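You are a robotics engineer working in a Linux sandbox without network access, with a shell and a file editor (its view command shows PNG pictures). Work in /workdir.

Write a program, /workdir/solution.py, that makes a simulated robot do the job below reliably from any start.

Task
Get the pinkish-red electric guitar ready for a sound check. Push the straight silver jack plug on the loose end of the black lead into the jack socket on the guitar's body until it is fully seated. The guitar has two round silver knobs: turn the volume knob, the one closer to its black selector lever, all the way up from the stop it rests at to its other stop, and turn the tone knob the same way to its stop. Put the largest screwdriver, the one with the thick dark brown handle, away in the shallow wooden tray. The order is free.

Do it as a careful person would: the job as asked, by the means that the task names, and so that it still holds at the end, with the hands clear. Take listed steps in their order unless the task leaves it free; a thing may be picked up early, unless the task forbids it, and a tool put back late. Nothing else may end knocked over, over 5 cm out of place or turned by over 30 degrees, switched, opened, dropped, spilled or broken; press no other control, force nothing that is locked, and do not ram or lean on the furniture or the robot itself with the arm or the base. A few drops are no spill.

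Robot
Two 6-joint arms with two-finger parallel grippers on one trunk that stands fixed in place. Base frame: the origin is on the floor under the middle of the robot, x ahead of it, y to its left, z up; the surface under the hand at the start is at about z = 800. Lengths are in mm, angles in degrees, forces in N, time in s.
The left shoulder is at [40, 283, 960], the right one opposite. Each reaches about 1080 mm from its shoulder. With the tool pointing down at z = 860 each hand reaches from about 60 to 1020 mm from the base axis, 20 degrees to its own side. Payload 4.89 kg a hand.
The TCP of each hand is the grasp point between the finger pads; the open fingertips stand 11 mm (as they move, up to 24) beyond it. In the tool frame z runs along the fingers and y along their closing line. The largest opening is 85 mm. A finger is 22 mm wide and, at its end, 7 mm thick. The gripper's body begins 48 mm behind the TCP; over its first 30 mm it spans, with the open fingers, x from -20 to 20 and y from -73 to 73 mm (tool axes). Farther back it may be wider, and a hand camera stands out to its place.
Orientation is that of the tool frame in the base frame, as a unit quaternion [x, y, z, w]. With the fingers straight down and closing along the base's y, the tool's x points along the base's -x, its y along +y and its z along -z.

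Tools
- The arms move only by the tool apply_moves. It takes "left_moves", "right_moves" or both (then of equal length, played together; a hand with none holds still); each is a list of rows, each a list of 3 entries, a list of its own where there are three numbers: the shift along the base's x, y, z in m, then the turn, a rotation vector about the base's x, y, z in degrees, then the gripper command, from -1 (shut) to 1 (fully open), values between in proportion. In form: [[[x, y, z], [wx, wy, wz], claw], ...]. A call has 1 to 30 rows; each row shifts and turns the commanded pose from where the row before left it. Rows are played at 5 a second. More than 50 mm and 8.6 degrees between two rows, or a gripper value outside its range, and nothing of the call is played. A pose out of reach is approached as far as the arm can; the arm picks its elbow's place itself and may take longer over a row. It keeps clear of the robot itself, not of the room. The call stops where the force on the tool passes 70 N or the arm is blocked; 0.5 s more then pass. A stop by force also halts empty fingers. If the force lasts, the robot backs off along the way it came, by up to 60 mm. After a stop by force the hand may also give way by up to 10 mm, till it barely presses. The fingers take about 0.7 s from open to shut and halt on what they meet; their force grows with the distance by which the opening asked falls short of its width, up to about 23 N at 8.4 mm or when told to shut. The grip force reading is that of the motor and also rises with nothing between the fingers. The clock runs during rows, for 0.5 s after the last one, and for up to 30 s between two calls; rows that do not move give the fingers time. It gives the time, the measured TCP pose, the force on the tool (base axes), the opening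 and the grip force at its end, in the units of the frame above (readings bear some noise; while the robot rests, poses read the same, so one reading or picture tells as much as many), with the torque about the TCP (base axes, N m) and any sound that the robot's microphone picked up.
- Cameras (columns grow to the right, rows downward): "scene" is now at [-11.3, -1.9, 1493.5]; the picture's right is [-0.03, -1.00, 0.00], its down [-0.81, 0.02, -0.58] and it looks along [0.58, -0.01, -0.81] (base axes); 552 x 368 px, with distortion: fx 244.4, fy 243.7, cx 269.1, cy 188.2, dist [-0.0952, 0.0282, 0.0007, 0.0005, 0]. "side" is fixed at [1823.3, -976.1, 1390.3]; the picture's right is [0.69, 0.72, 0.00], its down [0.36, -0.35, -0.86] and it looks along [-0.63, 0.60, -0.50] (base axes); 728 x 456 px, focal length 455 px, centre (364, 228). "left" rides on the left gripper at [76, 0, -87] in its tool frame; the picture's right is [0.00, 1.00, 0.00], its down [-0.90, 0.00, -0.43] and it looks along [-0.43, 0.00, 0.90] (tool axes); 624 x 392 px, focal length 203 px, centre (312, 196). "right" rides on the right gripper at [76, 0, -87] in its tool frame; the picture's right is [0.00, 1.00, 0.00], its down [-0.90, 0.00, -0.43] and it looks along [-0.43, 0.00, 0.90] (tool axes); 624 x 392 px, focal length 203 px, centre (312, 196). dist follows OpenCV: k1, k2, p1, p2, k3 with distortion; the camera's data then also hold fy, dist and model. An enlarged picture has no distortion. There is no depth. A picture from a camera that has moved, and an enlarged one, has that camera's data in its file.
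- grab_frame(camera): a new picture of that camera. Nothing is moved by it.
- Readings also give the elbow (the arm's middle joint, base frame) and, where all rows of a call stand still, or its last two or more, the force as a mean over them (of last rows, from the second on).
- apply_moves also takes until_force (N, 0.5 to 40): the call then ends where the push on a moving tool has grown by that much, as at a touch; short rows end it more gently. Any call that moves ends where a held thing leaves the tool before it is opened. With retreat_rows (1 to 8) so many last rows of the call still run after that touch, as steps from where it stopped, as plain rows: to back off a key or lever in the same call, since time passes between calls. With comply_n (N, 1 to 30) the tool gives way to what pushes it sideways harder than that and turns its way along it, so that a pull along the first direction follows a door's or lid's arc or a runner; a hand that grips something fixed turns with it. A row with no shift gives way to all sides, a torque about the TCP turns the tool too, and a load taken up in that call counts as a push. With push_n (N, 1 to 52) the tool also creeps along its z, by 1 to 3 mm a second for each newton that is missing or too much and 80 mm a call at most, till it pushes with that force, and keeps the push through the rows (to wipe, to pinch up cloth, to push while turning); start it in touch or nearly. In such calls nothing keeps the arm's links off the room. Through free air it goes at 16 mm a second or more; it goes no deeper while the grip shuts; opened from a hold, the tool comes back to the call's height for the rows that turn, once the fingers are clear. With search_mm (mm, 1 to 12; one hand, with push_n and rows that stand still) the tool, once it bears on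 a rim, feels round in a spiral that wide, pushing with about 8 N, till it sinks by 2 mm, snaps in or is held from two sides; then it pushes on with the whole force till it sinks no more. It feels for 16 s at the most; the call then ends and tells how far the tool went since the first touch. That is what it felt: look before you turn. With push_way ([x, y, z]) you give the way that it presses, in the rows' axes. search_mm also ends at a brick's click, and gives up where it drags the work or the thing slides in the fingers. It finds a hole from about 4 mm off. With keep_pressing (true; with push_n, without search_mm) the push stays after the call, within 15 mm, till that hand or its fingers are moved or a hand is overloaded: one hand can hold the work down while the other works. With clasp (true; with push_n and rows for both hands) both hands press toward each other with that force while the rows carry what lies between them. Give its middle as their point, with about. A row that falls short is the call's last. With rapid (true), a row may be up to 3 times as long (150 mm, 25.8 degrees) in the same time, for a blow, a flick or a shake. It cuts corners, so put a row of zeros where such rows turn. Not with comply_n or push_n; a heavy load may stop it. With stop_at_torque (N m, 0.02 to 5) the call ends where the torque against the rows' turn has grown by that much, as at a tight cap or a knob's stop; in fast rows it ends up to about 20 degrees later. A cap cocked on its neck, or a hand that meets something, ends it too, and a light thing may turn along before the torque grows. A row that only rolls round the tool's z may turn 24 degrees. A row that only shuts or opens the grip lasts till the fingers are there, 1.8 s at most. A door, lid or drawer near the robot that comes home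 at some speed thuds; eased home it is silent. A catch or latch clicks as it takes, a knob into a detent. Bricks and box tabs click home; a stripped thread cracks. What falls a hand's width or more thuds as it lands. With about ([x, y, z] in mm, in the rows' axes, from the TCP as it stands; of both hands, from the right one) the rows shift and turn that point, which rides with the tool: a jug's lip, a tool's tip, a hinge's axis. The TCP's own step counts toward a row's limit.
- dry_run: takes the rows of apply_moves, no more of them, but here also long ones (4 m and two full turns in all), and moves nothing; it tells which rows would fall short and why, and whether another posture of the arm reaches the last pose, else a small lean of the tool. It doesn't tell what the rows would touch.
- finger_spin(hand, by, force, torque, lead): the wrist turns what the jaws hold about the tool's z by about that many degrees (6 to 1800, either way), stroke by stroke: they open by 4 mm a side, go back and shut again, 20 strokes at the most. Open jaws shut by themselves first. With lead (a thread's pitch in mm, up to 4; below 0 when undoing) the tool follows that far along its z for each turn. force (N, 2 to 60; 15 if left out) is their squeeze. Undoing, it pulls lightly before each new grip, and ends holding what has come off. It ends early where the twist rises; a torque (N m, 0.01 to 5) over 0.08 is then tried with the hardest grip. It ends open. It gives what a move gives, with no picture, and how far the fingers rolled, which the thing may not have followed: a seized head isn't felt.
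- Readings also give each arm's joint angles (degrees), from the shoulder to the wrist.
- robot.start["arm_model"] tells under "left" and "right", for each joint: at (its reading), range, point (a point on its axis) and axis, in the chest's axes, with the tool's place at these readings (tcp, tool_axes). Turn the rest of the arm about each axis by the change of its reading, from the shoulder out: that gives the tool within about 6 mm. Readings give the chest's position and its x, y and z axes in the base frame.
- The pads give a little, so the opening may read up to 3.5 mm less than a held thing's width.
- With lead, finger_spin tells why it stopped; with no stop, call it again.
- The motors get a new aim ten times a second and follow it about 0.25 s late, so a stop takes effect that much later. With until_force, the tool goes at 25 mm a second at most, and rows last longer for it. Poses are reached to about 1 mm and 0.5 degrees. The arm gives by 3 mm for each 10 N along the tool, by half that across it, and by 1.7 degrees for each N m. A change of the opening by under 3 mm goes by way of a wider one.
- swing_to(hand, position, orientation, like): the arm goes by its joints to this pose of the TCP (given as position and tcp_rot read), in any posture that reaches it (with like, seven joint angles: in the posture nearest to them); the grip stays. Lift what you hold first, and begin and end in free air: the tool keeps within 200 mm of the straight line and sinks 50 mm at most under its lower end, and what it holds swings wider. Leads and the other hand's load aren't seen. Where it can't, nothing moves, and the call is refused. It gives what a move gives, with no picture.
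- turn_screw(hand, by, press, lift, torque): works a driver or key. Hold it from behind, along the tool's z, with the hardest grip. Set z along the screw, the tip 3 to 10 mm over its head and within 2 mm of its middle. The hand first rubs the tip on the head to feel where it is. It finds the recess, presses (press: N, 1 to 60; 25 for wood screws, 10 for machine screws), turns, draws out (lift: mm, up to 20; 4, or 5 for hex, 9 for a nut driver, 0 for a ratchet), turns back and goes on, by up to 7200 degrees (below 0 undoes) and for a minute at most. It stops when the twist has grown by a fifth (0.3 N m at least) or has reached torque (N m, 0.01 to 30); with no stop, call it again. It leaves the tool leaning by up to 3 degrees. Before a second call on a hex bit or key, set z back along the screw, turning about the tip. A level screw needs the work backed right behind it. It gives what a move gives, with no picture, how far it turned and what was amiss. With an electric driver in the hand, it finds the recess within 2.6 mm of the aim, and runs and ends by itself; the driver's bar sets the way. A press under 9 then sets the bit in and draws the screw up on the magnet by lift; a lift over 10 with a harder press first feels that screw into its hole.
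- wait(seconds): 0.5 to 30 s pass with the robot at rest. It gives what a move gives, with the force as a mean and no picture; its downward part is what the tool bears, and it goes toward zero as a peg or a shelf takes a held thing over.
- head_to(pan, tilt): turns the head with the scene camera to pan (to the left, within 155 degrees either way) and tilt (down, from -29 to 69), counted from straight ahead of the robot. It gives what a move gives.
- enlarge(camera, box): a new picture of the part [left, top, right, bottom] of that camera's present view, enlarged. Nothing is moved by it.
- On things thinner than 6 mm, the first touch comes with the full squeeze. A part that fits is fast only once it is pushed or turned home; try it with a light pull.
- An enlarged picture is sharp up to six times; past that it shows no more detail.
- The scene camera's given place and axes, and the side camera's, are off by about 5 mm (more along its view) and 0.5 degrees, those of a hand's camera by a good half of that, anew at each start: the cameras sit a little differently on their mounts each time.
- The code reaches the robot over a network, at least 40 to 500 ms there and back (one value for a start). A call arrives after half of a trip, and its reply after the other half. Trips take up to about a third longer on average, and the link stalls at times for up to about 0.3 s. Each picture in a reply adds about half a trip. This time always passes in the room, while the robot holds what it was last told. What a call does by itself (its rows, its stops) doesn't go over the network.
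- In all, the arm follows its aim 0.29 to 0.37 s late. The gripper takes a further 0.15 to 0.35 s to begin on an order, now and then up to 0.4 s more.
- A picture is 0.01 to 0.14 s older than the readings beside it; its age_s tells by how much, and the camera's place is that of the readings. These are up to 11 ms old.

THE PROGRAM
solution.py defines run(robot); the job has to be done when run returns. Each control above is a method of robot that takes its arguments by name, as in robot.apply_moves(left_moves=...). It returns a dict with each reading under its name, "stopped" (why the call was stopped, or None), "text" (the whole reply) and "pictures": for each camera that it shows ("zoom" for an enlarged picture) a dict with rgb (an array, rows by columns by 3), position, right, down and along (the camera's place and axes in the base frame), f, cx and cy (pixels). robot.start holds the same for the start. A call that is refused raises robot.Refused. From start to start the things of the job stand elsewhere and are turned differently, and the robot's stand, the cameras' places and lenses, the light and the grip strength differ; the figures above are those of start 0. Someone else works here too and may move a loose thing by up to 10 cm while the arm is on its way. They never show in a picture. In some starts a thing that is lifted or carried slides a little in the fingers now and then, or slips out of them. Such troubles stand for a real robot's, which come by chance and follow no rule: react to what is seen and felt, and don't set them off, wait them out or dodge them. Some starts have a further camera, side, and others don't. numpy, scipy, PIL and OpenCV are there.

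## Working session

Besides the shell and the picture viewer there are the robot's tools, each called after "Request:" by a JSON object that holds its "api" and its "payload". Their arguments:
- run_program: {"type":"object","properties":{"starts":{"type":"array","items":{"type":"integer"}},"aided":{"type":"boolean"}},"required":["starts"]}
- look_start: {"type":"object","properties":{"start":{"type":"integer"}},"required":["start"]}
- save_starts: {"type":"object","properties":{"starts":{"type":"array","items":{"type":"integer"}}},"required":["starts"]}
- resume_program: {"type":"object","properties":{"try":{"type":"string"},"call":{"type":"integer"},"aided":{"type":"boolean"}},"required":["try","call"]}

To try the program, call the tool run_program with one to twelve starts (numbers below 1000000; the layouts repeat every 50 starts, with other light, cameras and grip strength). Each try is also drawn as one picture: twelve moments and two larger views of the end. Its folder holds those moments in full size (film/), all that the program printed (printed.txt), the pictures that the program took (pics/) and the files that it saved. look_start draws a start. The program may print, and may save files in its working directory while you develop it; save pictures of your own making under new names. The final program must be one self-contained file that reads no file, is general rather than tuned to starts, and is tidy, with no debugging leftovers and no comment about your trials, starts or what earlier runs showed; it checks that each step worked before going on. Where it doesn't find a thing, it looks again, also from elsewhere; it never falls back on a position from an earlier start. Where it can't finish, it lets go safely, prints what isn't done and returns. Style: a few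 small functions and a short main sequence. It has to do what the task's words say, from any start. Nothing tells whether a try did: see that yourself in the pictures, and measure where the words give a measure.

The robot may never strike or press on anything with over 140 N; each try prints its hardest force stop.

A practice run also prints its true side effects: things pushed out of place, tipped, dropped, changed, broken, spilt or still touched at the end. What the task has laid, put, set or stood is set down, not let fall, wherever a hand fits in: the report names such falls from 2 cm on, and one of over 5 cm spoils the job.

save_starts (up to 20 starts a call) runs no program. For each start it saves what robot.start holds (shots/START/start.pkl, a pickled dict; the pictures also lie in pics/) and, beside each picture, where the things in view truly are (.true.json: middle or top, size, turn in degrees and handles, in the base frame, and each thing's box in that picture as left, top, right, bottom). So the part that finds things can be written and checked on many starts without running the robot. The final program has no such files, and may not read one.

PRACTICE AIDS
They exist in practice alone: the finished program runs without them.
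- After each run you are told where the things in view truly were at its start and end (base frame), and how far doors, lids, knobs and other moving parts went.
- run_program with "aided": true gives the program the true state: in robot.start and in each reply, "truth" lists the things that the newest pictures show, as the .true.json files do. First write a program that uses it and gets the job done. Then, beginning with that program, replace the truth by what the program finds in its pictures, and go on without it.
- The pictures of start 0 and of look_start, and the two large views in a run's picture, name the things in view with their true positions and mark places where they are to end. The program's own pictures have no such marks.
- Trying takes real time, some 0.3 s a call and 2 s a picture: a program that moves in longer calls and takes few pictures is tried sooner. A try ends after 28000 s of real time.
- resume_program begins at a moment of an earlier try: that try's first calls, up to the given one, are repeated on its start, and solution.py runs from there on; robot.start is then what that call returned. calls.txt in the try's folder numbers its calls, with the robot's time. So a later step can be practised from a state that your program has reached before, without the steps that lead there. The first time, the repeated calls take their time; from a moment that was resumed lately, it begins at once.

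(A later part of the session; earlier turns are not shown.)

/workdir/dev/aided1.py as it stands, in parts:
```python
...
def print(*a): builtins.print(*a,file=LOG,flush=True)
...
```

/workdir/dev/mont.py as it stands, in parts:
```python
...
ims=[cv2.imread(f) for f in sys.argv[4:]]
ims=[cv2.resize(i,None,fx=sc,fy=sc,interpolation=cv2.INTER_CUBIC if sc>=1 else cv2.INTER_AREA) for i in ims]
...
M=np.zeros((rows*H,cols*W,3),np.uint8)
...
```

```bash
cd /workdir; ls; ls dev; ls runs; cat dev/base.py; cat dev/aided1.py
```

```text
dev
pics
runs
shots
solution.py
start0
aided1.py
base.py
colors.py
m.png
mont.py
sc0.png
sc12.png
sc16.png
sc4.png
sc8.png
slides.py
tri.py
truths.py
003_start0
004_start0
005_start0
006_start0
007_start0
008_start0
009_start1
009_start2
009_start3
009_start4
009_start5
009_start6
009_start7
009_start8
010_start10
010_start11
010_start12
010_start13
010_start14
010_start15
010_start16
010_start17
010_start18
010_start19
010_start3
010_start9
import numpy as np, cv2, pickle
from scipy.spatial.transform import Rotation as Rot
DOWN = Rot.from_quat([0,1,0,0])
def att(yaw=0,pitch=0):
    # pitch>0: fingers swing towards the camera side (tool +x)
    return Rot.from_euler('z',yaw,degrees=True)*DOWN*Rot.from_euler('y',pitch,degrees=True)
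def T(r,name):
    return [t for t in r['truth'] if t['name']==name]
class B:
    def __init__(s,robot):
        s.r=robot; s.last=robot.start; s.claw={'left':1,'right':1}; s.n=0
    def pose(s,h): return np.array(s.last[h+'_position'],float), Rot.from_quat(s.last[h+'_tcp_rot'])
    def angles(s,h):
        p,R=s.pose(h); M=R.as_matrix(); y=M[:,1]
        yaw=np.degrees(np.arctan2(-y[0],y[1])); j=s.last[h+'_joint angles']
        ref=(j[0]-j[6])*(1 if h=='right' else -1)
        yaw=ref+(yaw-ref+180)%360-180
        return yaw,np.degrees(np.arctan2(M[2,0],-M[2,2]))
    def go(s,h,p=None,yaw=None,pitch=None,claw=None,step=40,turn=8,**kw):
        p0,R0=s.pose(h); y0,t0=s.angles(h)
        p=p0 if p is None else np.array(p,float); yaw=y0 if yaw is None else yaw; pitch=t0 if pitch is None else pitch
        if claw is not None: s.claw[h]=claw
        d=p-p0
        n=int(max(1,np.ceil(np.linalg.norm(d)/step),np.ceil(np.hypot(yaw-y0,pitch-t0)/turn)))
        Rs=[R0]+[att(y0+(yaw-y0)*k/n,t0+(pitch-t0)*k/n) for k in range(1,n+1)]
        rows=[[list(d/n/1000),list((Rs[k+1]*Rs[k].inv()).as_rotvec(degrees=True)),s.claw[h]] for k in range(n)]
        for i in range(0,n,30):
            s.last=s.r.apply_moves(**{h+'_moves':rows[i:i+30]},**kw)
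            if s.last['stopped']: break
        s.show(h,f'go {np.round(p,1)} {yaw:.0f} {pitch:.0f}')
        return s.last
    def show(s,h,tag=''):
        r=s.last
        print(tag,'t',r['clock'],r[h+'_position'],np.round(s.angles(h),1),r['stopped'],'F',r[h+'_contact_force'],'M',r[h+'_torque'],'w',r[h+'_gripper_width'],r[h+'_finger_force'],'j',r[h+'_joint angles'],[l for l in r['text'].split('\n') if 'sound' in l or 'hear' in l])
    def grip(s,h,c):
        s.claw[h]=c; s.last=s.r.apply_moves(**{h+'_moves':[[[0,0,0],[0,0,0],c]]}); s.show(h,'grip')
    def save(s,name,pic):
        pickle.dump(pic,open(name+'.pkl','wb')); cv2.imwrite(name+'.png',pic['rgb'][...,::-1])
    def grab(s,c,name):
        r=s.r.grab_frame(camera=c); s.save(name,r['pictures'][c]); s.seen=r; return r['pictures'][c]
    def zoom(s,c,box,name):
        r=s.r.enlarge(camera=c,box=[int(round(b)) for b in box]); s.save(name,r['pictures']['zoom']); s.seen=r; return r['pictures']['zoom']
def proj(pic,P):
    d=np.asarray(P,float)-pic['position']; z=d@pic['along']
    return np.stack([pic['cx']+pic['f']*(d@pic['right'])/z, pic['cy']+pic['f']*(d@pic['down'])/z],-1)
import numpy as np, cv2, pickle
from scipy.spatial.transform import Rotation as Rot
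DOWN = Rot.from_quat([0,1,0,0])
def att(yaw=0,pitch=0):
    # pitch>0: fingers swing towards the camera side (tool +x)
    return Rot.from_euler('z',yaw,degrees=True)*DOWN*Rot.from_euler('y',pitch,degrees=True)
def T(r,name):
    return [t for t in r['truth'] if t['name']==name]
class B:
    def __init__(s,robot):
        s.r=robot; s.last=robot.start; s.claw={'left':1,'right':1}; s.n=0
    def pose(s,h): return np.array(s.last[h+'_position'],float), Rot.from_quat(s.last[h+'_tcp_rot'])
    def angles(s,h):
        p,R=s.pose(h); M=R.as_matrix(); y=M[:,1]
        yaw=np.degrees(np.arctan2(-y[0],y[1])); j=s.last[h+'_joint angles']
        ref=(j[0]-j[6])*(1 if h=='right' else -1)
        yaw=ref+(yaw-ref+180)%360-180
        return yaw,np.degrees(np.arctan2(M[2,0],-M[2,2]))
    def go(s,h,p=None,yaw=None,pitch=None,claw=None,step=40,turn=8,**kw):
        p0,R0=s.pose(h); y0,t0=s.angles(h)
        p=p0 if p is None else np.array(p,float); yaw=y0 if yaw is None else yaw; pitch=t0 if pitch is None else pitch
        if claw is not None: s.claw[h]=claw
        d=p-p0
        n=int(max(1,np.ceil(np.linalg.norm(d)/step),np.ceil(np.hypot(yaw-y0,pitch-t0)/turn)))
        Rs=[R0]+[att(y0+(yaw-y0)*k/n,t0+(pitch-t0)*k/n) for k in range(1,n+1)]
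        rows=[[list(d/n/1000),list((Rs[k+1]*Rs[k].inv()).as_rotvec(degrees=True)),s.claw[h]] for k in range(n)]
        for i in range(0,n,30):
            s.last=s.r.apply_moves(**{h+'_moves':rows[i:i+30]},**kw)
            if s.last['stopped']: break
        s.show(h,f'go {np.round(p,1)} {yaw:.0f} {pitch:.0f}')
        return s.last
    def show(s,h,tag=''):
        r=s.last
        print(tag,'t',r['clock'],r[h+'_position'],np.round(s.angles(h),1),r['stopped'],'F',r[h+'_contact_force'],'M',r[h+'_torque'],'w',r[h+'_gripper_width'],r[h+'_finger_force'],'j',r[h+'_joint angles'],[l for l in r['text'].split('\n') if 'sound' in l or 'hear' in l])
    def grip(s,h,c):
        s.claw[h]=c; s.last=s.r.apply_moves(**{h+'_moves':[[[0,0,0],[0,0,0],c]]}); s.show(h,'grip')
    def save(s,name,pic):
        pickle.dump(pic,open(name+'.pkl','wb')); cv2.imwrite(name+'.png',pic['rgb'][...,::-1])
    def grab(s,c,name):
        r=s.r.grab_frame(camera=c); s.save(name,r['pictures'][c]); s.seen=r; return r['pictures'][c]
    def zoom(s,c,box,name):
        r=s.r.enlarge(camera=c,box=[int(round(b)) for b in box]); s.save(name,r['pictures']['zoom']); s.seen=r; return r['pictures']['zoom']
def proj(pic,P):
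    d=np.asarray(P,float)-pic['position']; z=d@pic['along']
    return np.stack([pic['cx']+pic['f']*(d@pic['right'])/z, pic['cy']+pic['f']*(d@pic['down'])/z],-1)
LOG=open('log.txt','w')
import builtins
def print(*a): builtins.print(*a,file=LOG,flush=True)
NAMES={'straight jack plug':'plug','large screwdriver':'sd','parts tray':'tray','electric guitar':'gtr'}
STATE={}
def upd(r):
    for t in r.get('truth',[]):
        if 'centre' in t: STATE[t['name']]=t
        elif 'top' in t: STATE[t['name']]=dict(t,centre=[t['top'][0],t['top'][1],820],tilt=0)
def brief():
    return ' '.join(f"{v}:{[int(c) for c in STATE[k]['centre']]}/{STATE[k]['yaw']:.0f}/{STATE[k]['tilt']}" for k,v in NAMES.items() if k in STATE)
class B2(B):
    def show(s,h,tag=''):
        r=s.last; upd(r)
        print(h[0],tag[:3],'t',r['clock'],r[h+'_position'],np.round(s.angles(h)).tolist(),'Fz',r[h+'_contact_force'][2],'w',r[h+'_gripper_width'],r[h+'_finger_force'],'|',brief(),[l[:110] for l in r['text'].split('\n') if not l.startswith(('left','right','clock','chest','head'))])
    def look(s,c,tag=None):
        r=s.r.grab_frame(camera=c); upd(r); s.keep(tag,r['pictures'][c]); return r['pictures'][c]
    def keep(s,tag,pic):
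        if tag: s.n+=1; pickle.dump((pic,dict(STATE)),open(f'd{s.n:02d}_{tag}.pkl','wb'))
    def tile(s,c,box,tag):
        r=s.r.enlarge(camera=c,box=[int(v) for v in box]); upd(r); s.keep(tag,r['pictures']['zoom'])
def unit(a): return np.array([np.cos(np.radians(a)),np.sin(np.radians(a)),0])
def near(a,ref,per): return ref+(a-ref+per/2)%per-per/2
BASE={'left':np.array([60,420.]),'right':np.array([60,-420.])}
PARK={'left':[450,600,1100],'right':[450,-600,1100]}
def sdpose():
    t=STATE['large screwdriver']; return np.array(t['centre'])-42*unit(t['yaw']),t['yaw']
def carry(b,h,goal,gyaw):
    g,a=sdpose(); yaw=near(a,0,180)
    b.go(h,[g[0],g[1],960],yaw,0,claw=1); b.look(h,'sd')
    g,a=sdpose(); yaw=near(a,0,180)
    b.go(h,[g[0],g[1],875],yaw,0,claw=48/42.5-1); b.look(h,'sdlow')
    g,a=sdpose(); yaw=near(a,0,180)
    b.go(h,[g[0],g[1],875],yaw,0)
    b.go(h,[g[0],g[1],g[2]+11],yaw,0,until_force=5,step=8)
    b.grip(h,-1)
    if b.last[h+'_gripper_width']<20: b.go(h,[g[0],g[1],960]); return False
    if b.go(h,[g[0],g[1],900],step=15)['stopped']: return False
    goal_,gy=goal(); gy=near(gy,30 if h=='right' else -30,180)
    heading=a+gy-yaw
    p=goal_-42*unit(heading)
    for k in (0.33,0.5,1):
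        q,_=b.pose(h); y0,_=b.angles(h)
        if b.go(h,q+k*(np.array([p[0],p[1],900])-q),y0+k*(gy-y0),step=25)['stopped']: return False
    b.look(h,'held')
    goal_,_=goal(); p=goal_-42*unit(heading)
    b.go(h,[p[0],p[1],900])
    b.go(h,[p[0],p[1],815],until_force=4,step=6)
    b.grip(h,48/42.5-1)
    b.go(h,[p[0],p[1],990],step=20); b.look(h,'laid')
    return True
def run(robot):
    b=B2(robot); upd(robot.start); print(brief())
    b.go('left',PARK['left'],0,0); b.go('right',PARK['right'],0,0)
    robot.head_to(pan=0,tilt=47); pic=b.look('scene')
    for y in(-300,0,330):
        uv=proj(pic,[[x,y+dy,800] for x in(330,1080) for dy in(-330,330)]); lo=np.maximum(uv.min(0),0); hi=np.minimum(uv.max(0),[552,368])
        b.tile('scene',[*lo,*hi],'tile')
    def tray():
        t=STATE['parts tray']; return np.array(t['centre']),t['yaw']+90
    for i in range(5):
        g,_=sdpose(); c,_=tray()
        hs=[h for h in('right','left') if np.hypot(*(g[:2]-BASE[h]))<900]
        both=[h for h in hs if np.hypot(*(c[:2]-BASE[h]))<850]
        h=(both or hs or ['right'])[0]; o='left' if h=='right' else 'right'
        b.go(o,PARK[o],0,0)
        ok=carry(b,h,tray if both else lambda:(np.array([520,-80,800.]),60),0)
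        if not ok:
            q,_=b.pose(h); b.go(h,[q[0],q[1],1000],claw=1); b.look(h,'lost'); b.look('scene')
        if ok and both: break
    b.go('left',PARK['left'],0,0)
    h='right'
    c=np.array([-11+4.6,0,24-4.6])
    K=np.array(STATE['guitar tone knob']['centre'])
    for yaw in(150,-30):
        b.go(h,[K[0],K[1],930],yaw,0,claw=1); pic=b.look(h,'ctl'); u,v=proj(pic,K); b.tile(h,[u-90,v-70,u+90,v+70],'ctlz')
    for i in range(3):
        def plug():
            t=STATE['straight jack plug']; a=t['yaw']+90
            return np.array(t['centre'])+8*unit(a),a
        G,a=plug(); b.go(h,[G[0]+40,G[1],900],a,0,claw=-0.2); b.look(h,'plug')
        for dz in (80,20):
            G,a=plug(); p=G-att(a,45).apply(c); b.go(h,p+[0,0,dz],a,45); b.look(h,f'plug{dz}')
        G,a=plug(); p=G-att(a,45).apply(c); b.go(h,p+[0,0,20],a,45)
        b.go(h,p+[0,0,-8],until_force=3,step=4)
        q,_=b.pose(h); b.go(h,[p[0],p[1],q[2]+1.2]); b.grip(h,-1)
        b.tile(h,[232,150,392,290],'grip')
        S=np.array(STATE['guitar tone knob']['centre'])+[-24.8,12.9,-5.4]
        p2=S+[0,0,50+10]-att(0,-45).apply(c)
        if b.go(h,p+[0,0,60],step=15)['stopped'] or b.go(h,p+[0,0,200],0,0,step=20,turn=5)['stopped'] or b.go(h,p2+[0,0,100],0,-45,step=20,turn=5)['stopped'] or b.go(h,p2,0,-45,step=20,turn=5)['stopped']:
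            b.go(h,PARK[h],0,0,claw=1); pic=b.look('scene','plost'); continue
        b.tile(h,[232,150,392,290],'over')
        b.go('left',[S[0],S[1]+170,980],-90,-30,claw=1); pic=b.look('left'); u,v=proj(pic,S+[0,0,45]); b.tile('left',[u-70,v-50,u+70,v+50],'leftview')
        b.go(h,p2-[0,0,6],0,-45)
        b.last=robot.apply_moves(right_moves=[[[0,0,0],[0,0,0],-1]]*5,push_n=10,search_mm=5,push_way=[0,0,-1]); b.show(h,'srch'); print(b.last['text'][:400])
        b.grip(h,-0.5)
        b.go(h,[S[0]-9.2,S[1],S[2]+76],0,-45,step=10); b.grip(h,-1)
        b.go(h,[S[0]-9.2,S[1],S[2]+38],0,-45,step=3,until_force=26)
        b.grip(h,-0.4)
        q,R=b.pose(h); b.go(h,q+R.apply([0,0,-60]))
        break
```

```bash
cd /workdir; ls runs/010_start3 runs/010_start9; cat runs/010_start3/log.txt | head -60; nproc; free -g; python3 -c "import cv2, scipy, numpy; print(cv2.__version__, scipy.__version__, numpy.__version__)"
```

```text
runs/010_start3:
calls.txt
d01_tile.pkl
d02_tile.pkl
d03_tile.pkl
d04_sd.pkl
d05_sdlow.pkl
d06_held.pkl
d07_laid.pkl
d08_sd.pkl
d09_sdlow.pkl
d10_held.pkl
d11_laid.pkl
d12_ctl.pkl
d13_ctlz.pkl
d14_ctl.pkl
d15_ctlz.pkl
d16_plug.pkl
d17_plug80.pkl
d18_plug20.pkl
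d19_grip.pkl
d20_over.pkl
d21_leftview.pkl
film
film.png
log.txt
pics
printed.txt
solution.py

runs/010_start9:
calls.txt
d01_tile.pkl
d02_tile.pkl
d03_tile.pkl
d04_sd.pkl
d05_sdlow.pkl
d06_lost.pkl
d07_sd.pkl
d08_sdlow.pkl
d09_held.pkl
d10_laid.pkl
d11_sd.pkl
d12_sdlow.pkl
d13_lost.pkl
d14_sd.pkl
d15_sdlow.pkl
d16_held.pkl
d17_laid.pkl
d18_ctl.pkl
d19_ctlz.pkl
d20_ctl.pkl
d21_ctlz.pkl
d22_plug.pkl
d23_plug80.pkl
d24_plug20.pkl
d25_grip.pkl
d26_over.pkl
d27_leftview.pkl
film
film.png
log.txt
pics
printed.txt
solution.py
plug:[602, -300, 806]/-90/90 sd:[870, -218, 817]/24/13 tray:[455, 378, 820]/88/0 gtr:[1116, -98, 829]/-30/0
l go  t 3.0 [449.1, 601.0, 1102.3] [-0.0, -0.0] Fz -0.7 w 85.4 0.1 | plug:[602, -300, 806]/-90/90 sd:[870, -218, 817]/24/13 tray:[455, 378, 820]/88/0 gtr:[1116, -98, 829]/-30/0 []
r go  t 5.8 [449.5, -599.4, 1100.9] [0.0, -0.0] Fz -0.2 w 85.2 0.1 | plug:[602, -300, 806]/-90/90 sd:[870, -218, 817]/24/13 tray:[455, 378, 820]/88/0 gtr:[1116, -98, 829]/-30/0 []
l go  t 8.3 [450.3, 599.8, 1099.7] [0.0, 0.0] Fz -1.0 w 85.4 0.1 | plug:[602, -300, 806]/-90/90 sd:[870, -218, 817]/24/13 tray:[455, 378, 820]/88/0 gtr:[1116, -98, 829]/-30/0 []
r go  t 12.6 [832.2, -235.9, 959.4] [24.0, -0.0] Fz 0.1 w 85.2 0.1 | plug:[602, -300, 806]/-90/90 sd:[870, -218, 817]/24/13 tray:[455, 378, 820]/88/0 gtr:[1116, -98, 829]/-30/0 []
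r go  t 14.8 [832.9, -234.8, 875.3] [24.0, 0.0] Fz -0.4 w 48.4 0.1 | plug:[602, -300, 806]/-90/90 sd:[870, -218, 817]/24/13 tray:[455, 378, 820]/88/0 gtr:[1116, -98, 829]/-30/0 []
r go  t 15.8 [830.5, -234.7, 874.8] [24.0, 0.0] Fz -1.3 w 48.4 0.0 | plug:[602, -300, 806]/-90/90 sd:[870, -218, 817]/24/13 tray:[455, 378, 820]/88/0 gtr:[1116, -98, 829]/-30/0 []
r go  t 18.3 [831.3, -235.7, 827.9] [24.0, -0.0] Fz 0.2 w 48.4 0.0 | plug:[602, -300, 806]/-90/90 sd:[870, -218, 817]/24/13 tray:[455, 378, 820]/88/0 gtr:[1116, -98, 829]/-30/0 []
r gri t 20.4 [831.2, -235.5, 827.9] [24.0, -0.0] Fz -0.8 w 33.0 29.9 | plug:[602, -300, 806]/-90/90 sd:[870, -218, 817]/24/13 tray:[455, 378, 820]/88/0 gtr:[1116, -98, 829]/-30/0 []
r go  t 22.1 [832.3, -235.5, 899.2] [24.0, -0.0] Fz -1.1 w 33.0 29.8 | plug:[602, -300, 806]/-90/90 sd:[871, -218, 888]/24/13 tray:[455, 378, 820]/88/0 gtr:[1116, -98, 829]/-30/0 []
r go  t 23.7 [722.0, -195.4, 900.1] [36.0, -0.0] Fz -1.0 w 33.0 30.0 | plug:[602, -300, 806]/-90/90 sd:[757, -171, 889]/36/13 tray:[455, 378, 820]/88/0 gtr:[1116, -98, 829]/-30/0 []
r go  t 25.4 [609.2, -157.2, 900.1] [48.0, -0.0] Fz -2.0 w 33.0 29.3 | plug:[602, -300, 806]/-90/90 sd:[638, -126, 889]/48/12 tray:[455, 378, 820]/88/0 gtr:[1116, -98, 829]/-30/0 []
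r go  t 27.1 [499.6, -115.7, 900.6] [60.0, 0.0] Fz -2.1 w 33.0 29.6 | plug:[602, -300, 806]/-90/90 sd:[521, -79, 889]/60/13 tray:[455, 378, 820]/88/0 gtr:[1116, -98, 829]/-30/0 []
r go  t 28.0 [499.7, -115.6, 900.4] [60.0, 0.0] Fz -0.3 w 33.0 29.1 | plug:[602, -300, 806]/-90/90 sd:[521, -79, 889]/60/13 tray:[455, 378, 820]/88/0 gtr:[1116, -98, 829]/-30/0 []
r go  t 31.9 [500.3, -117.2, 827.8] [60.0, 0.0] Fz 0.4 w 33.0 29.0 | plug:[602, -300, 806]/-90/90 sd:[521, -80, 816]/60/12 tray:[455, 378, 820]/88/0 gtr:[1116, -98, 829]/-30/0 ['stopped in row 14 (right hand): the force on the tool changed by as much as was asked; the commanded pose now ']
r gri t 33.0 [500.3, -117.3, 827.8] [60.0, -0.0] Fz 0.4 w 47.5 0.0 | plug:[602, -300, 806]/-90/90 sd:[521, -80, 817]/60/13 tray:[455, 378, 820]/88/0 gtr:[1116, -98, 829]/-30/0 []
r go  t 35.5 [498.7, -115.8, 990.3] [60.0, -0.0] Fz 0.0 w 47.5 0.2 | plug:[602, -300, 806]/-90/90 sd:[521, -80, 817]/60/13 tray:[455, 378, 820]/88/0 gtr:[1116, -98, 829]/-30/0 []
r go  t 39.0 [450.6, -599.5, 1100.1] [0.0, -0.0] Fz 0.3 w 47.5 0.1 | plug:[602, -300, 806]/-90/90 sd:[521, -80, 817]/60/13 tray:[455, 378, 820]/88/0 gtr:[1116, -98, 829]/-30/0 []
l go  t 43.8 [499.5, -116.8, 962.1] [60.0, -0.0] Fz 0.7 w 85.4 0.1 | plug:[602, -300, 806]/-90/90 sd:[521, -80, 817]/60/13 tray:[455, 378, 820]/88/0 gtr:[1116, -98, 829]/-30/0 []
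l go  t 45.2 [500.3, -116.4, 874.6] [60.0, 0.0] Fz 0.5 w 48.3 0.0 | plug:[602, -300, 806]/-90/90 sd:[521, -80, 817]/60/13 tray:[455, 378, 820]/88/0 gtr:[1116, -98, 829]/-30/0 []
l go  t 46.2 [500.6, -116.6, 875.4] [60.0, -0.0] Fz -0.8 w 48.3 0.0 | plug:[602, -300, 806]/-90/90 sd:[521, -80, 817]/60/13 tray:[455, 378, 820]/88/0 gtr:[1116, -98, 829]/-30/0 []
l go  t 48.8 [499.2, -116.2, 825.8] [60.0, 0.0] Fz 0.1 w 48.3 0.1 | plug:[602, -300, 806]/-90/90 sd:[521, -80, 817]/60/13 tray:[455, 378, 820]/88/0 gtr:[1116, -98, 829]/-30/0 []
l gri t 50.6 [499.3, -116.3, 826.2] [60.0, 0.0] Fz -0.7 w 33.5 30.0 | plug:[602, -300, 806]/-90/90 sd:[520, -79, 817]/60/14 tray:[455, 378, 820]/88/0 gtr:[1116, -98, 829]/-30/0 []
l go  t 52.3 [500.3, -116.2, 900.8] [60.0, 0.0] Fz -2.2 w 33.5 29.5 | plug:[602, -300, 806]/-90/90 sd:[521, -79, 891]/60/14 tray:[455, 378, 820]/88/0 gtr:[1116, -98, 829]/-30/0 []
l go  t 54.5 [471.3, 48.3, 900.1] [39.0, 0.0] Fz -0.1 w 33.5 29.5 | plug:[602, -300, 806]/-90/90 sd:[504, 75, 891]/40/14 tray:[455, 378, 820]/88/0 gtr:[1116, -98, 829]/-30/0 []
l go  t 56.6 [441.3, 212.6, 900.4] [19.0, 0.0] Fz -0.9 w 33.5 29.6 | plug:[602, -300, 806]/-90/90 sd:[481, 227, 891]/19/13 tray:[455, 378, 820]/88/0 gtr:[1116, -98, 829]/-30/0 []
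l go  t 58.7 [412.9, 379.1, 900.3] [-2.0, 0.0] Fz -1.8 w 33.5 30.2 | plug:[602, -300, 806]/-90/90 sd:[455, 378, 891]/-2/14 tray:[455, 378, 820]/88/0 gtr:[1116, -98, 829]/-30/0 []
l go  t 59.7 [414.3, 380.1, 900.0] [-2.0, 0.0] Fz -0.8 w 33.5 29.3 | plug:[602, -300, 806]/-90/90 sd:[456, 379, 890]/-2/14 tray:[455, 378, 820]/88/0 gtr:[1116, -98, 829]/-30/0 []
l go  t 63.5 [412.9, 381.3, 830.2] [-2.0, 0.0] Fz 0.0 w 33.0 29.0 | plug:[602, -300, 806]/-90/90 sd:[455, 380, 820]/-2/14 tray:[455, 378, 820]/88/0 gtr:[1116, -98, 829]/-30/0 ['stopped in row 14 (left hand): the force on the tool changed by as much as was asked; the commanded pose now l']
l gri t 64.7 [412.8, 381.2, 830.3] [-2.0, 0.0] Fz 0.9 w 47.6 0.0 | plug:[602, -300, 806]/-90/90 sd:[455, 380, 821]/-2/13 tray:[455, 378, 820]/88/0 gtr:[1116, -98, 829]/-30/0 []
l go  t 67.0 [412.9, 377.9, 991.9] [-2.0, 0.0] Fz 0.0 w 47.6 0.0 | plug:[602, -300, 806]/-90/90 sd:[455, 380, 821]/-2/13 tray:[455, 378, 820]/88/0 gtr:[1116, -98, 829]/-30/0 []
l go  t 69.3 [449.2, 601.6, 1099.3] [-1.0, 0.0] Fz -0.2 w 47.6 0.0 | plug:[602, -300, 806]/-90/90 sd:[455, 380, 821]/-2/13 tray:[455, 378, 820]/88/0 gtr:[1116, -98, 829]/-30/0 []
r go  t 74.6 [724.6, 16.6, 931.1] [150.0, 0.0] Fz -0.5 w 85.2 0.0 | plug:[602, -300, 806]/-90/90 sd:[455, 380, 821]/-2/13 tray:[455, 378, 820]/88/0 gtr:[1116, -98, 829]/-30/0 []
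r go  t 81.0 [715.8, 15.8, 929.6] [-30.0, -0.0] Fz -0.5 w 85.2 0.1 | plug:[602, -300, 806]/-90/90 sd:[455, 380, 821]/-2/13 tray:[455, 378, 820]/88/0 gtr:[1116, -98, 829]/-30/0 []
r go  t 83.7 [647.0, -299.9, 899.6] [0.0, 0.0] Fz -0.4 w 34.6 0.1 | plug:[602, -300, 806]/-90/90 sd:[455, 380, 821]/-2/13 tray:[455, 378, 820]/88/0 gtr:[1116, -98, 829]/-30/0 []
r go  t 85.7 [622.2, -300.3, 904.9] [0.0, 45.0] Fz -0.5 w 34.6 0.0 | plug:[602, -300, 806]/-90/90 sd:[455, 380, 821]/-2/13 tray:[455, 378, 820]/88/0 gtr:[1116, -98, 829]/-30/0 []
r go  t 86.9 [619.1, -299.0, 844.0] [0.0, 45.0] Fz -0.1 w 34.6 0.0 | plug:[602, -300, 806]/-90/90 sd:[455, 380, 821]/-2/13 tray:[455, 378, 820]/88/0 gtr:[1116, -98, 829]/-30/0 []
r go  t 87.9 [620.0, -300.1, 844.3] [0.0, 45.0] Fz -0.3 w 34.6 0.0 | plug:[602, -300, 806]/-90/90 sd:[455, 380, 821]/-2/13 tray:[455, 378, 820]/88/0 gtr:[1116, -98, 829]/-30/0 []
r go  t 90.0 [619.9, -300.1, 824.2] [0.0, 45.0] Fz 0.2 w 34.6 0.1 | plug:[602, -300, 806]/-90/90 sd:[455, 380, 821]/-2/13 tray:[455, 378, 820]/88/0 gtr:[1116, -98, 829]/-30/0 ['stopped in row 8 (right hand): the force on the tool changed by as much as was asked; the commanded pose now l']
r go  t 90.9 [618.5, -300.2, 825.2] [0.0, 45.0] Fz -0.2 w 34.6 0.2 | plug:[602, -300, 806]/-90/90 sd:[455, 380, 821]/-2/13 tray:[455, 378, 820]/88/0 gtr:[1116, -98, 829]/-30/0 []
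r gri t 92.2 [618.5, -300.1, 825.1] [0.0, 45.0] Fz 0.1 w 12.7 29.3 | plug:[602, -300, 807]/-90/90 sd:[455, 380, 821]/-2/13 tray:[455, 378, 820]/88/0 gtr:[1116, -98, 829]/-30/0 []
r go  t 93.8 [619.0, -299.7, 884.6] [0.0, 45.0] Fz 0.1 w 12.7 29.6 | plug:[602, -300, 866]/-90/90 sd:[455, 380, 821]/-2/13 tray:[455, 378, 820]/88/0 gtr:[1116, -98, 829]/-30/0 []
r go  t 96.5 [619.3, -300.2, 1026.0] [-0.0, 0.0] Fz 0.0 w 12.7 29.7 | plug:[620, -300, 1001]/-91/45 sd:[455, 380, 821]/-2/13 tray:[455, 378, 820]/88/0 gtr:[1116, -98, 829]/-30/0 []
r go  t 100.5 [676.2, 30.4, 1015.7] [-0.0, -45.0] Fz -1.0 w 12.7 29.4 | plug:[695, 30, 999]/-92/2 sd:[455, 380, 821]/-2/13 tray:[455, 378, 820]/88/0 gtr:[1116, -98, 829]/-30/0 []
r go  t 102.2 [678.7, 28.2, 917.2] [0.0, -45.0] Fz 0.1 w 12.7 29.8 | plug:[697, 28, 900]/-91/2 sd:[455, 380, 821]/-2/13 tray:[455, 378, 820]/88/0 gtr:[1116, -98, 829]/-30/0 []
l go  t 106.4 [693.8, 201.3, 978.6] [-90.0, -30.0] Fz 0.8 w 85.2 0.1 | plug:[697, 28, 901]/-91/2 sd:[455, 380, 821]/-2/13 tray:[455, 378, 820]/88/0 gtr:[1116, -98, 829]/-30/0 []
r go  t 107.6 [676.5, 30.4, 910.9] [-0.0, -45.0] Fz -0.7 w 12.7 29.6 | plug:[695, 30, 894]/-92/3 sd:[455, 380, 821]/-2/13 tray:[455, 378, 820]/88/0 gtr:[1116, -98, 829]/-30/0 []
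r src t 111.9 [676.6, 29.6, 885.2] [-0.0, -47.0] Fz 0.9 w 12.7 29.5 | plug:[695, 29, 869]/-92/1 sd:[455, 380, 821]/-2/13 tray:[455, 378, 820]/88/0 gtr:[1116, -98, 829]/-30/0 ['the right tool went since the first touch: [-0.5, -0.3, -7.4]', 'stopped in row 5 (right hand): it sank and bears again, or is held from two sides; the commanded pose is now t']
clock: 111.9
left_position: [693.8, 201.2, 978.6]
left_tcp_rot: [0.682, 0.684, -0.183, 0.184]
left_contact_force: [0.7, 0.1, -0.5]
left_mean force: [-0.04, 0.02, -0.03]
left_torque: [0.04, 0.01, -0.01]
left_gripper_width: 85.2
left_finger_force: 0.1
left_joint angles: [-3.3, 23.3, 0.0, 90.6, 112.1, 60.0, -93.6]
left_elbow: [226.8, 423.3, 1350.5]
right_position: [676.6, 29.6, 885.2]
right_tcp_rot: 
2
               total        used        free      shared  buff/cache   available
Mem:               3           0           3           0           0           3
Swap:              0           0           0
4.12.0 1.16.1 2.3.5
```

```bash
cd /workdir; cat dev/mont.py; cat > dev/pm.py <<'E'
import sys,pickle,cv2,numpy as np
out=sys.argv[1]; cols=int(sys.argv[2]); sc=float(sys.argv[3]); ims=[]
for f in sys.argv[4:]:
    o=pickle.load(open(f,'rb')); p=o[0] if isinstance(o,tuple) else o
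    im=cv2.resize(p['rgb'][...,::-1],None,fx=sc,fy=sc,interpolation=cv2.INTER_AREA if sc<1 else cv2.INTER_CUBIC).copy()
    cv2.putText(im,'/'.join(f.split('/')[-2:])[4:-4],(3,12),0,0.4,(0,255,255),1); ims.append(im)
H=max(i.shape[0] for i in ims); W=max(i.shape[1] for i in ims)
rows=(len(ims)+cols-1)//cols; M=np.zeros((rows*H,cols*W,3),np.uint8)
for k,i in enumerate(ims): M[k//cols*H:k//cols*H+i.shape[0],k%cols*W:k%cols*W+i.shape[1]]=i
cv2.imwrite(out,M)
E
python3 dev/pm.py dev/m.png 3 0.85 runs/010_start3/d0[1-9]*.pkl; python3 dev/pm.py dev/m2.png 3 0.85 runs/010_start3/d1[02-9]*.pkl runs/010_start3/d2*.pkl
```

```text
import sys,cv2,numpy as np
out=sys.argv[1]; cols=int(sys.argv[2]); sc=float(sys.argv[3])
ims=[cv2.imread(f) for f in sys.argv[4:]]
ims=[cv2.resize(i,None,fx=sc,fy=sc,interpolation=cv2.INTER_CUBIC if sc>=1 else cv2.INTER_AREA) for i in ims]
H=max(i.shape[0] for i in ims); W=max(i.shape[1] for i in ims)
rows=(len(ims)+cols-1)//cols
M=np.zeros((rows*H,cols*W,3),np.uint8)
for k,i in enumerate(ims):
    r,c=divmod(k,cols); M[r*H:r*H+i.shape[0],c*W:c*W+i.shape[1]]=i
    cv2.putText(M,sys.argv[4+k][-28:],(c*W+3,r*H+12),0,0.4,(0,255,255),1)
cv2.imwrite(out,M)
```

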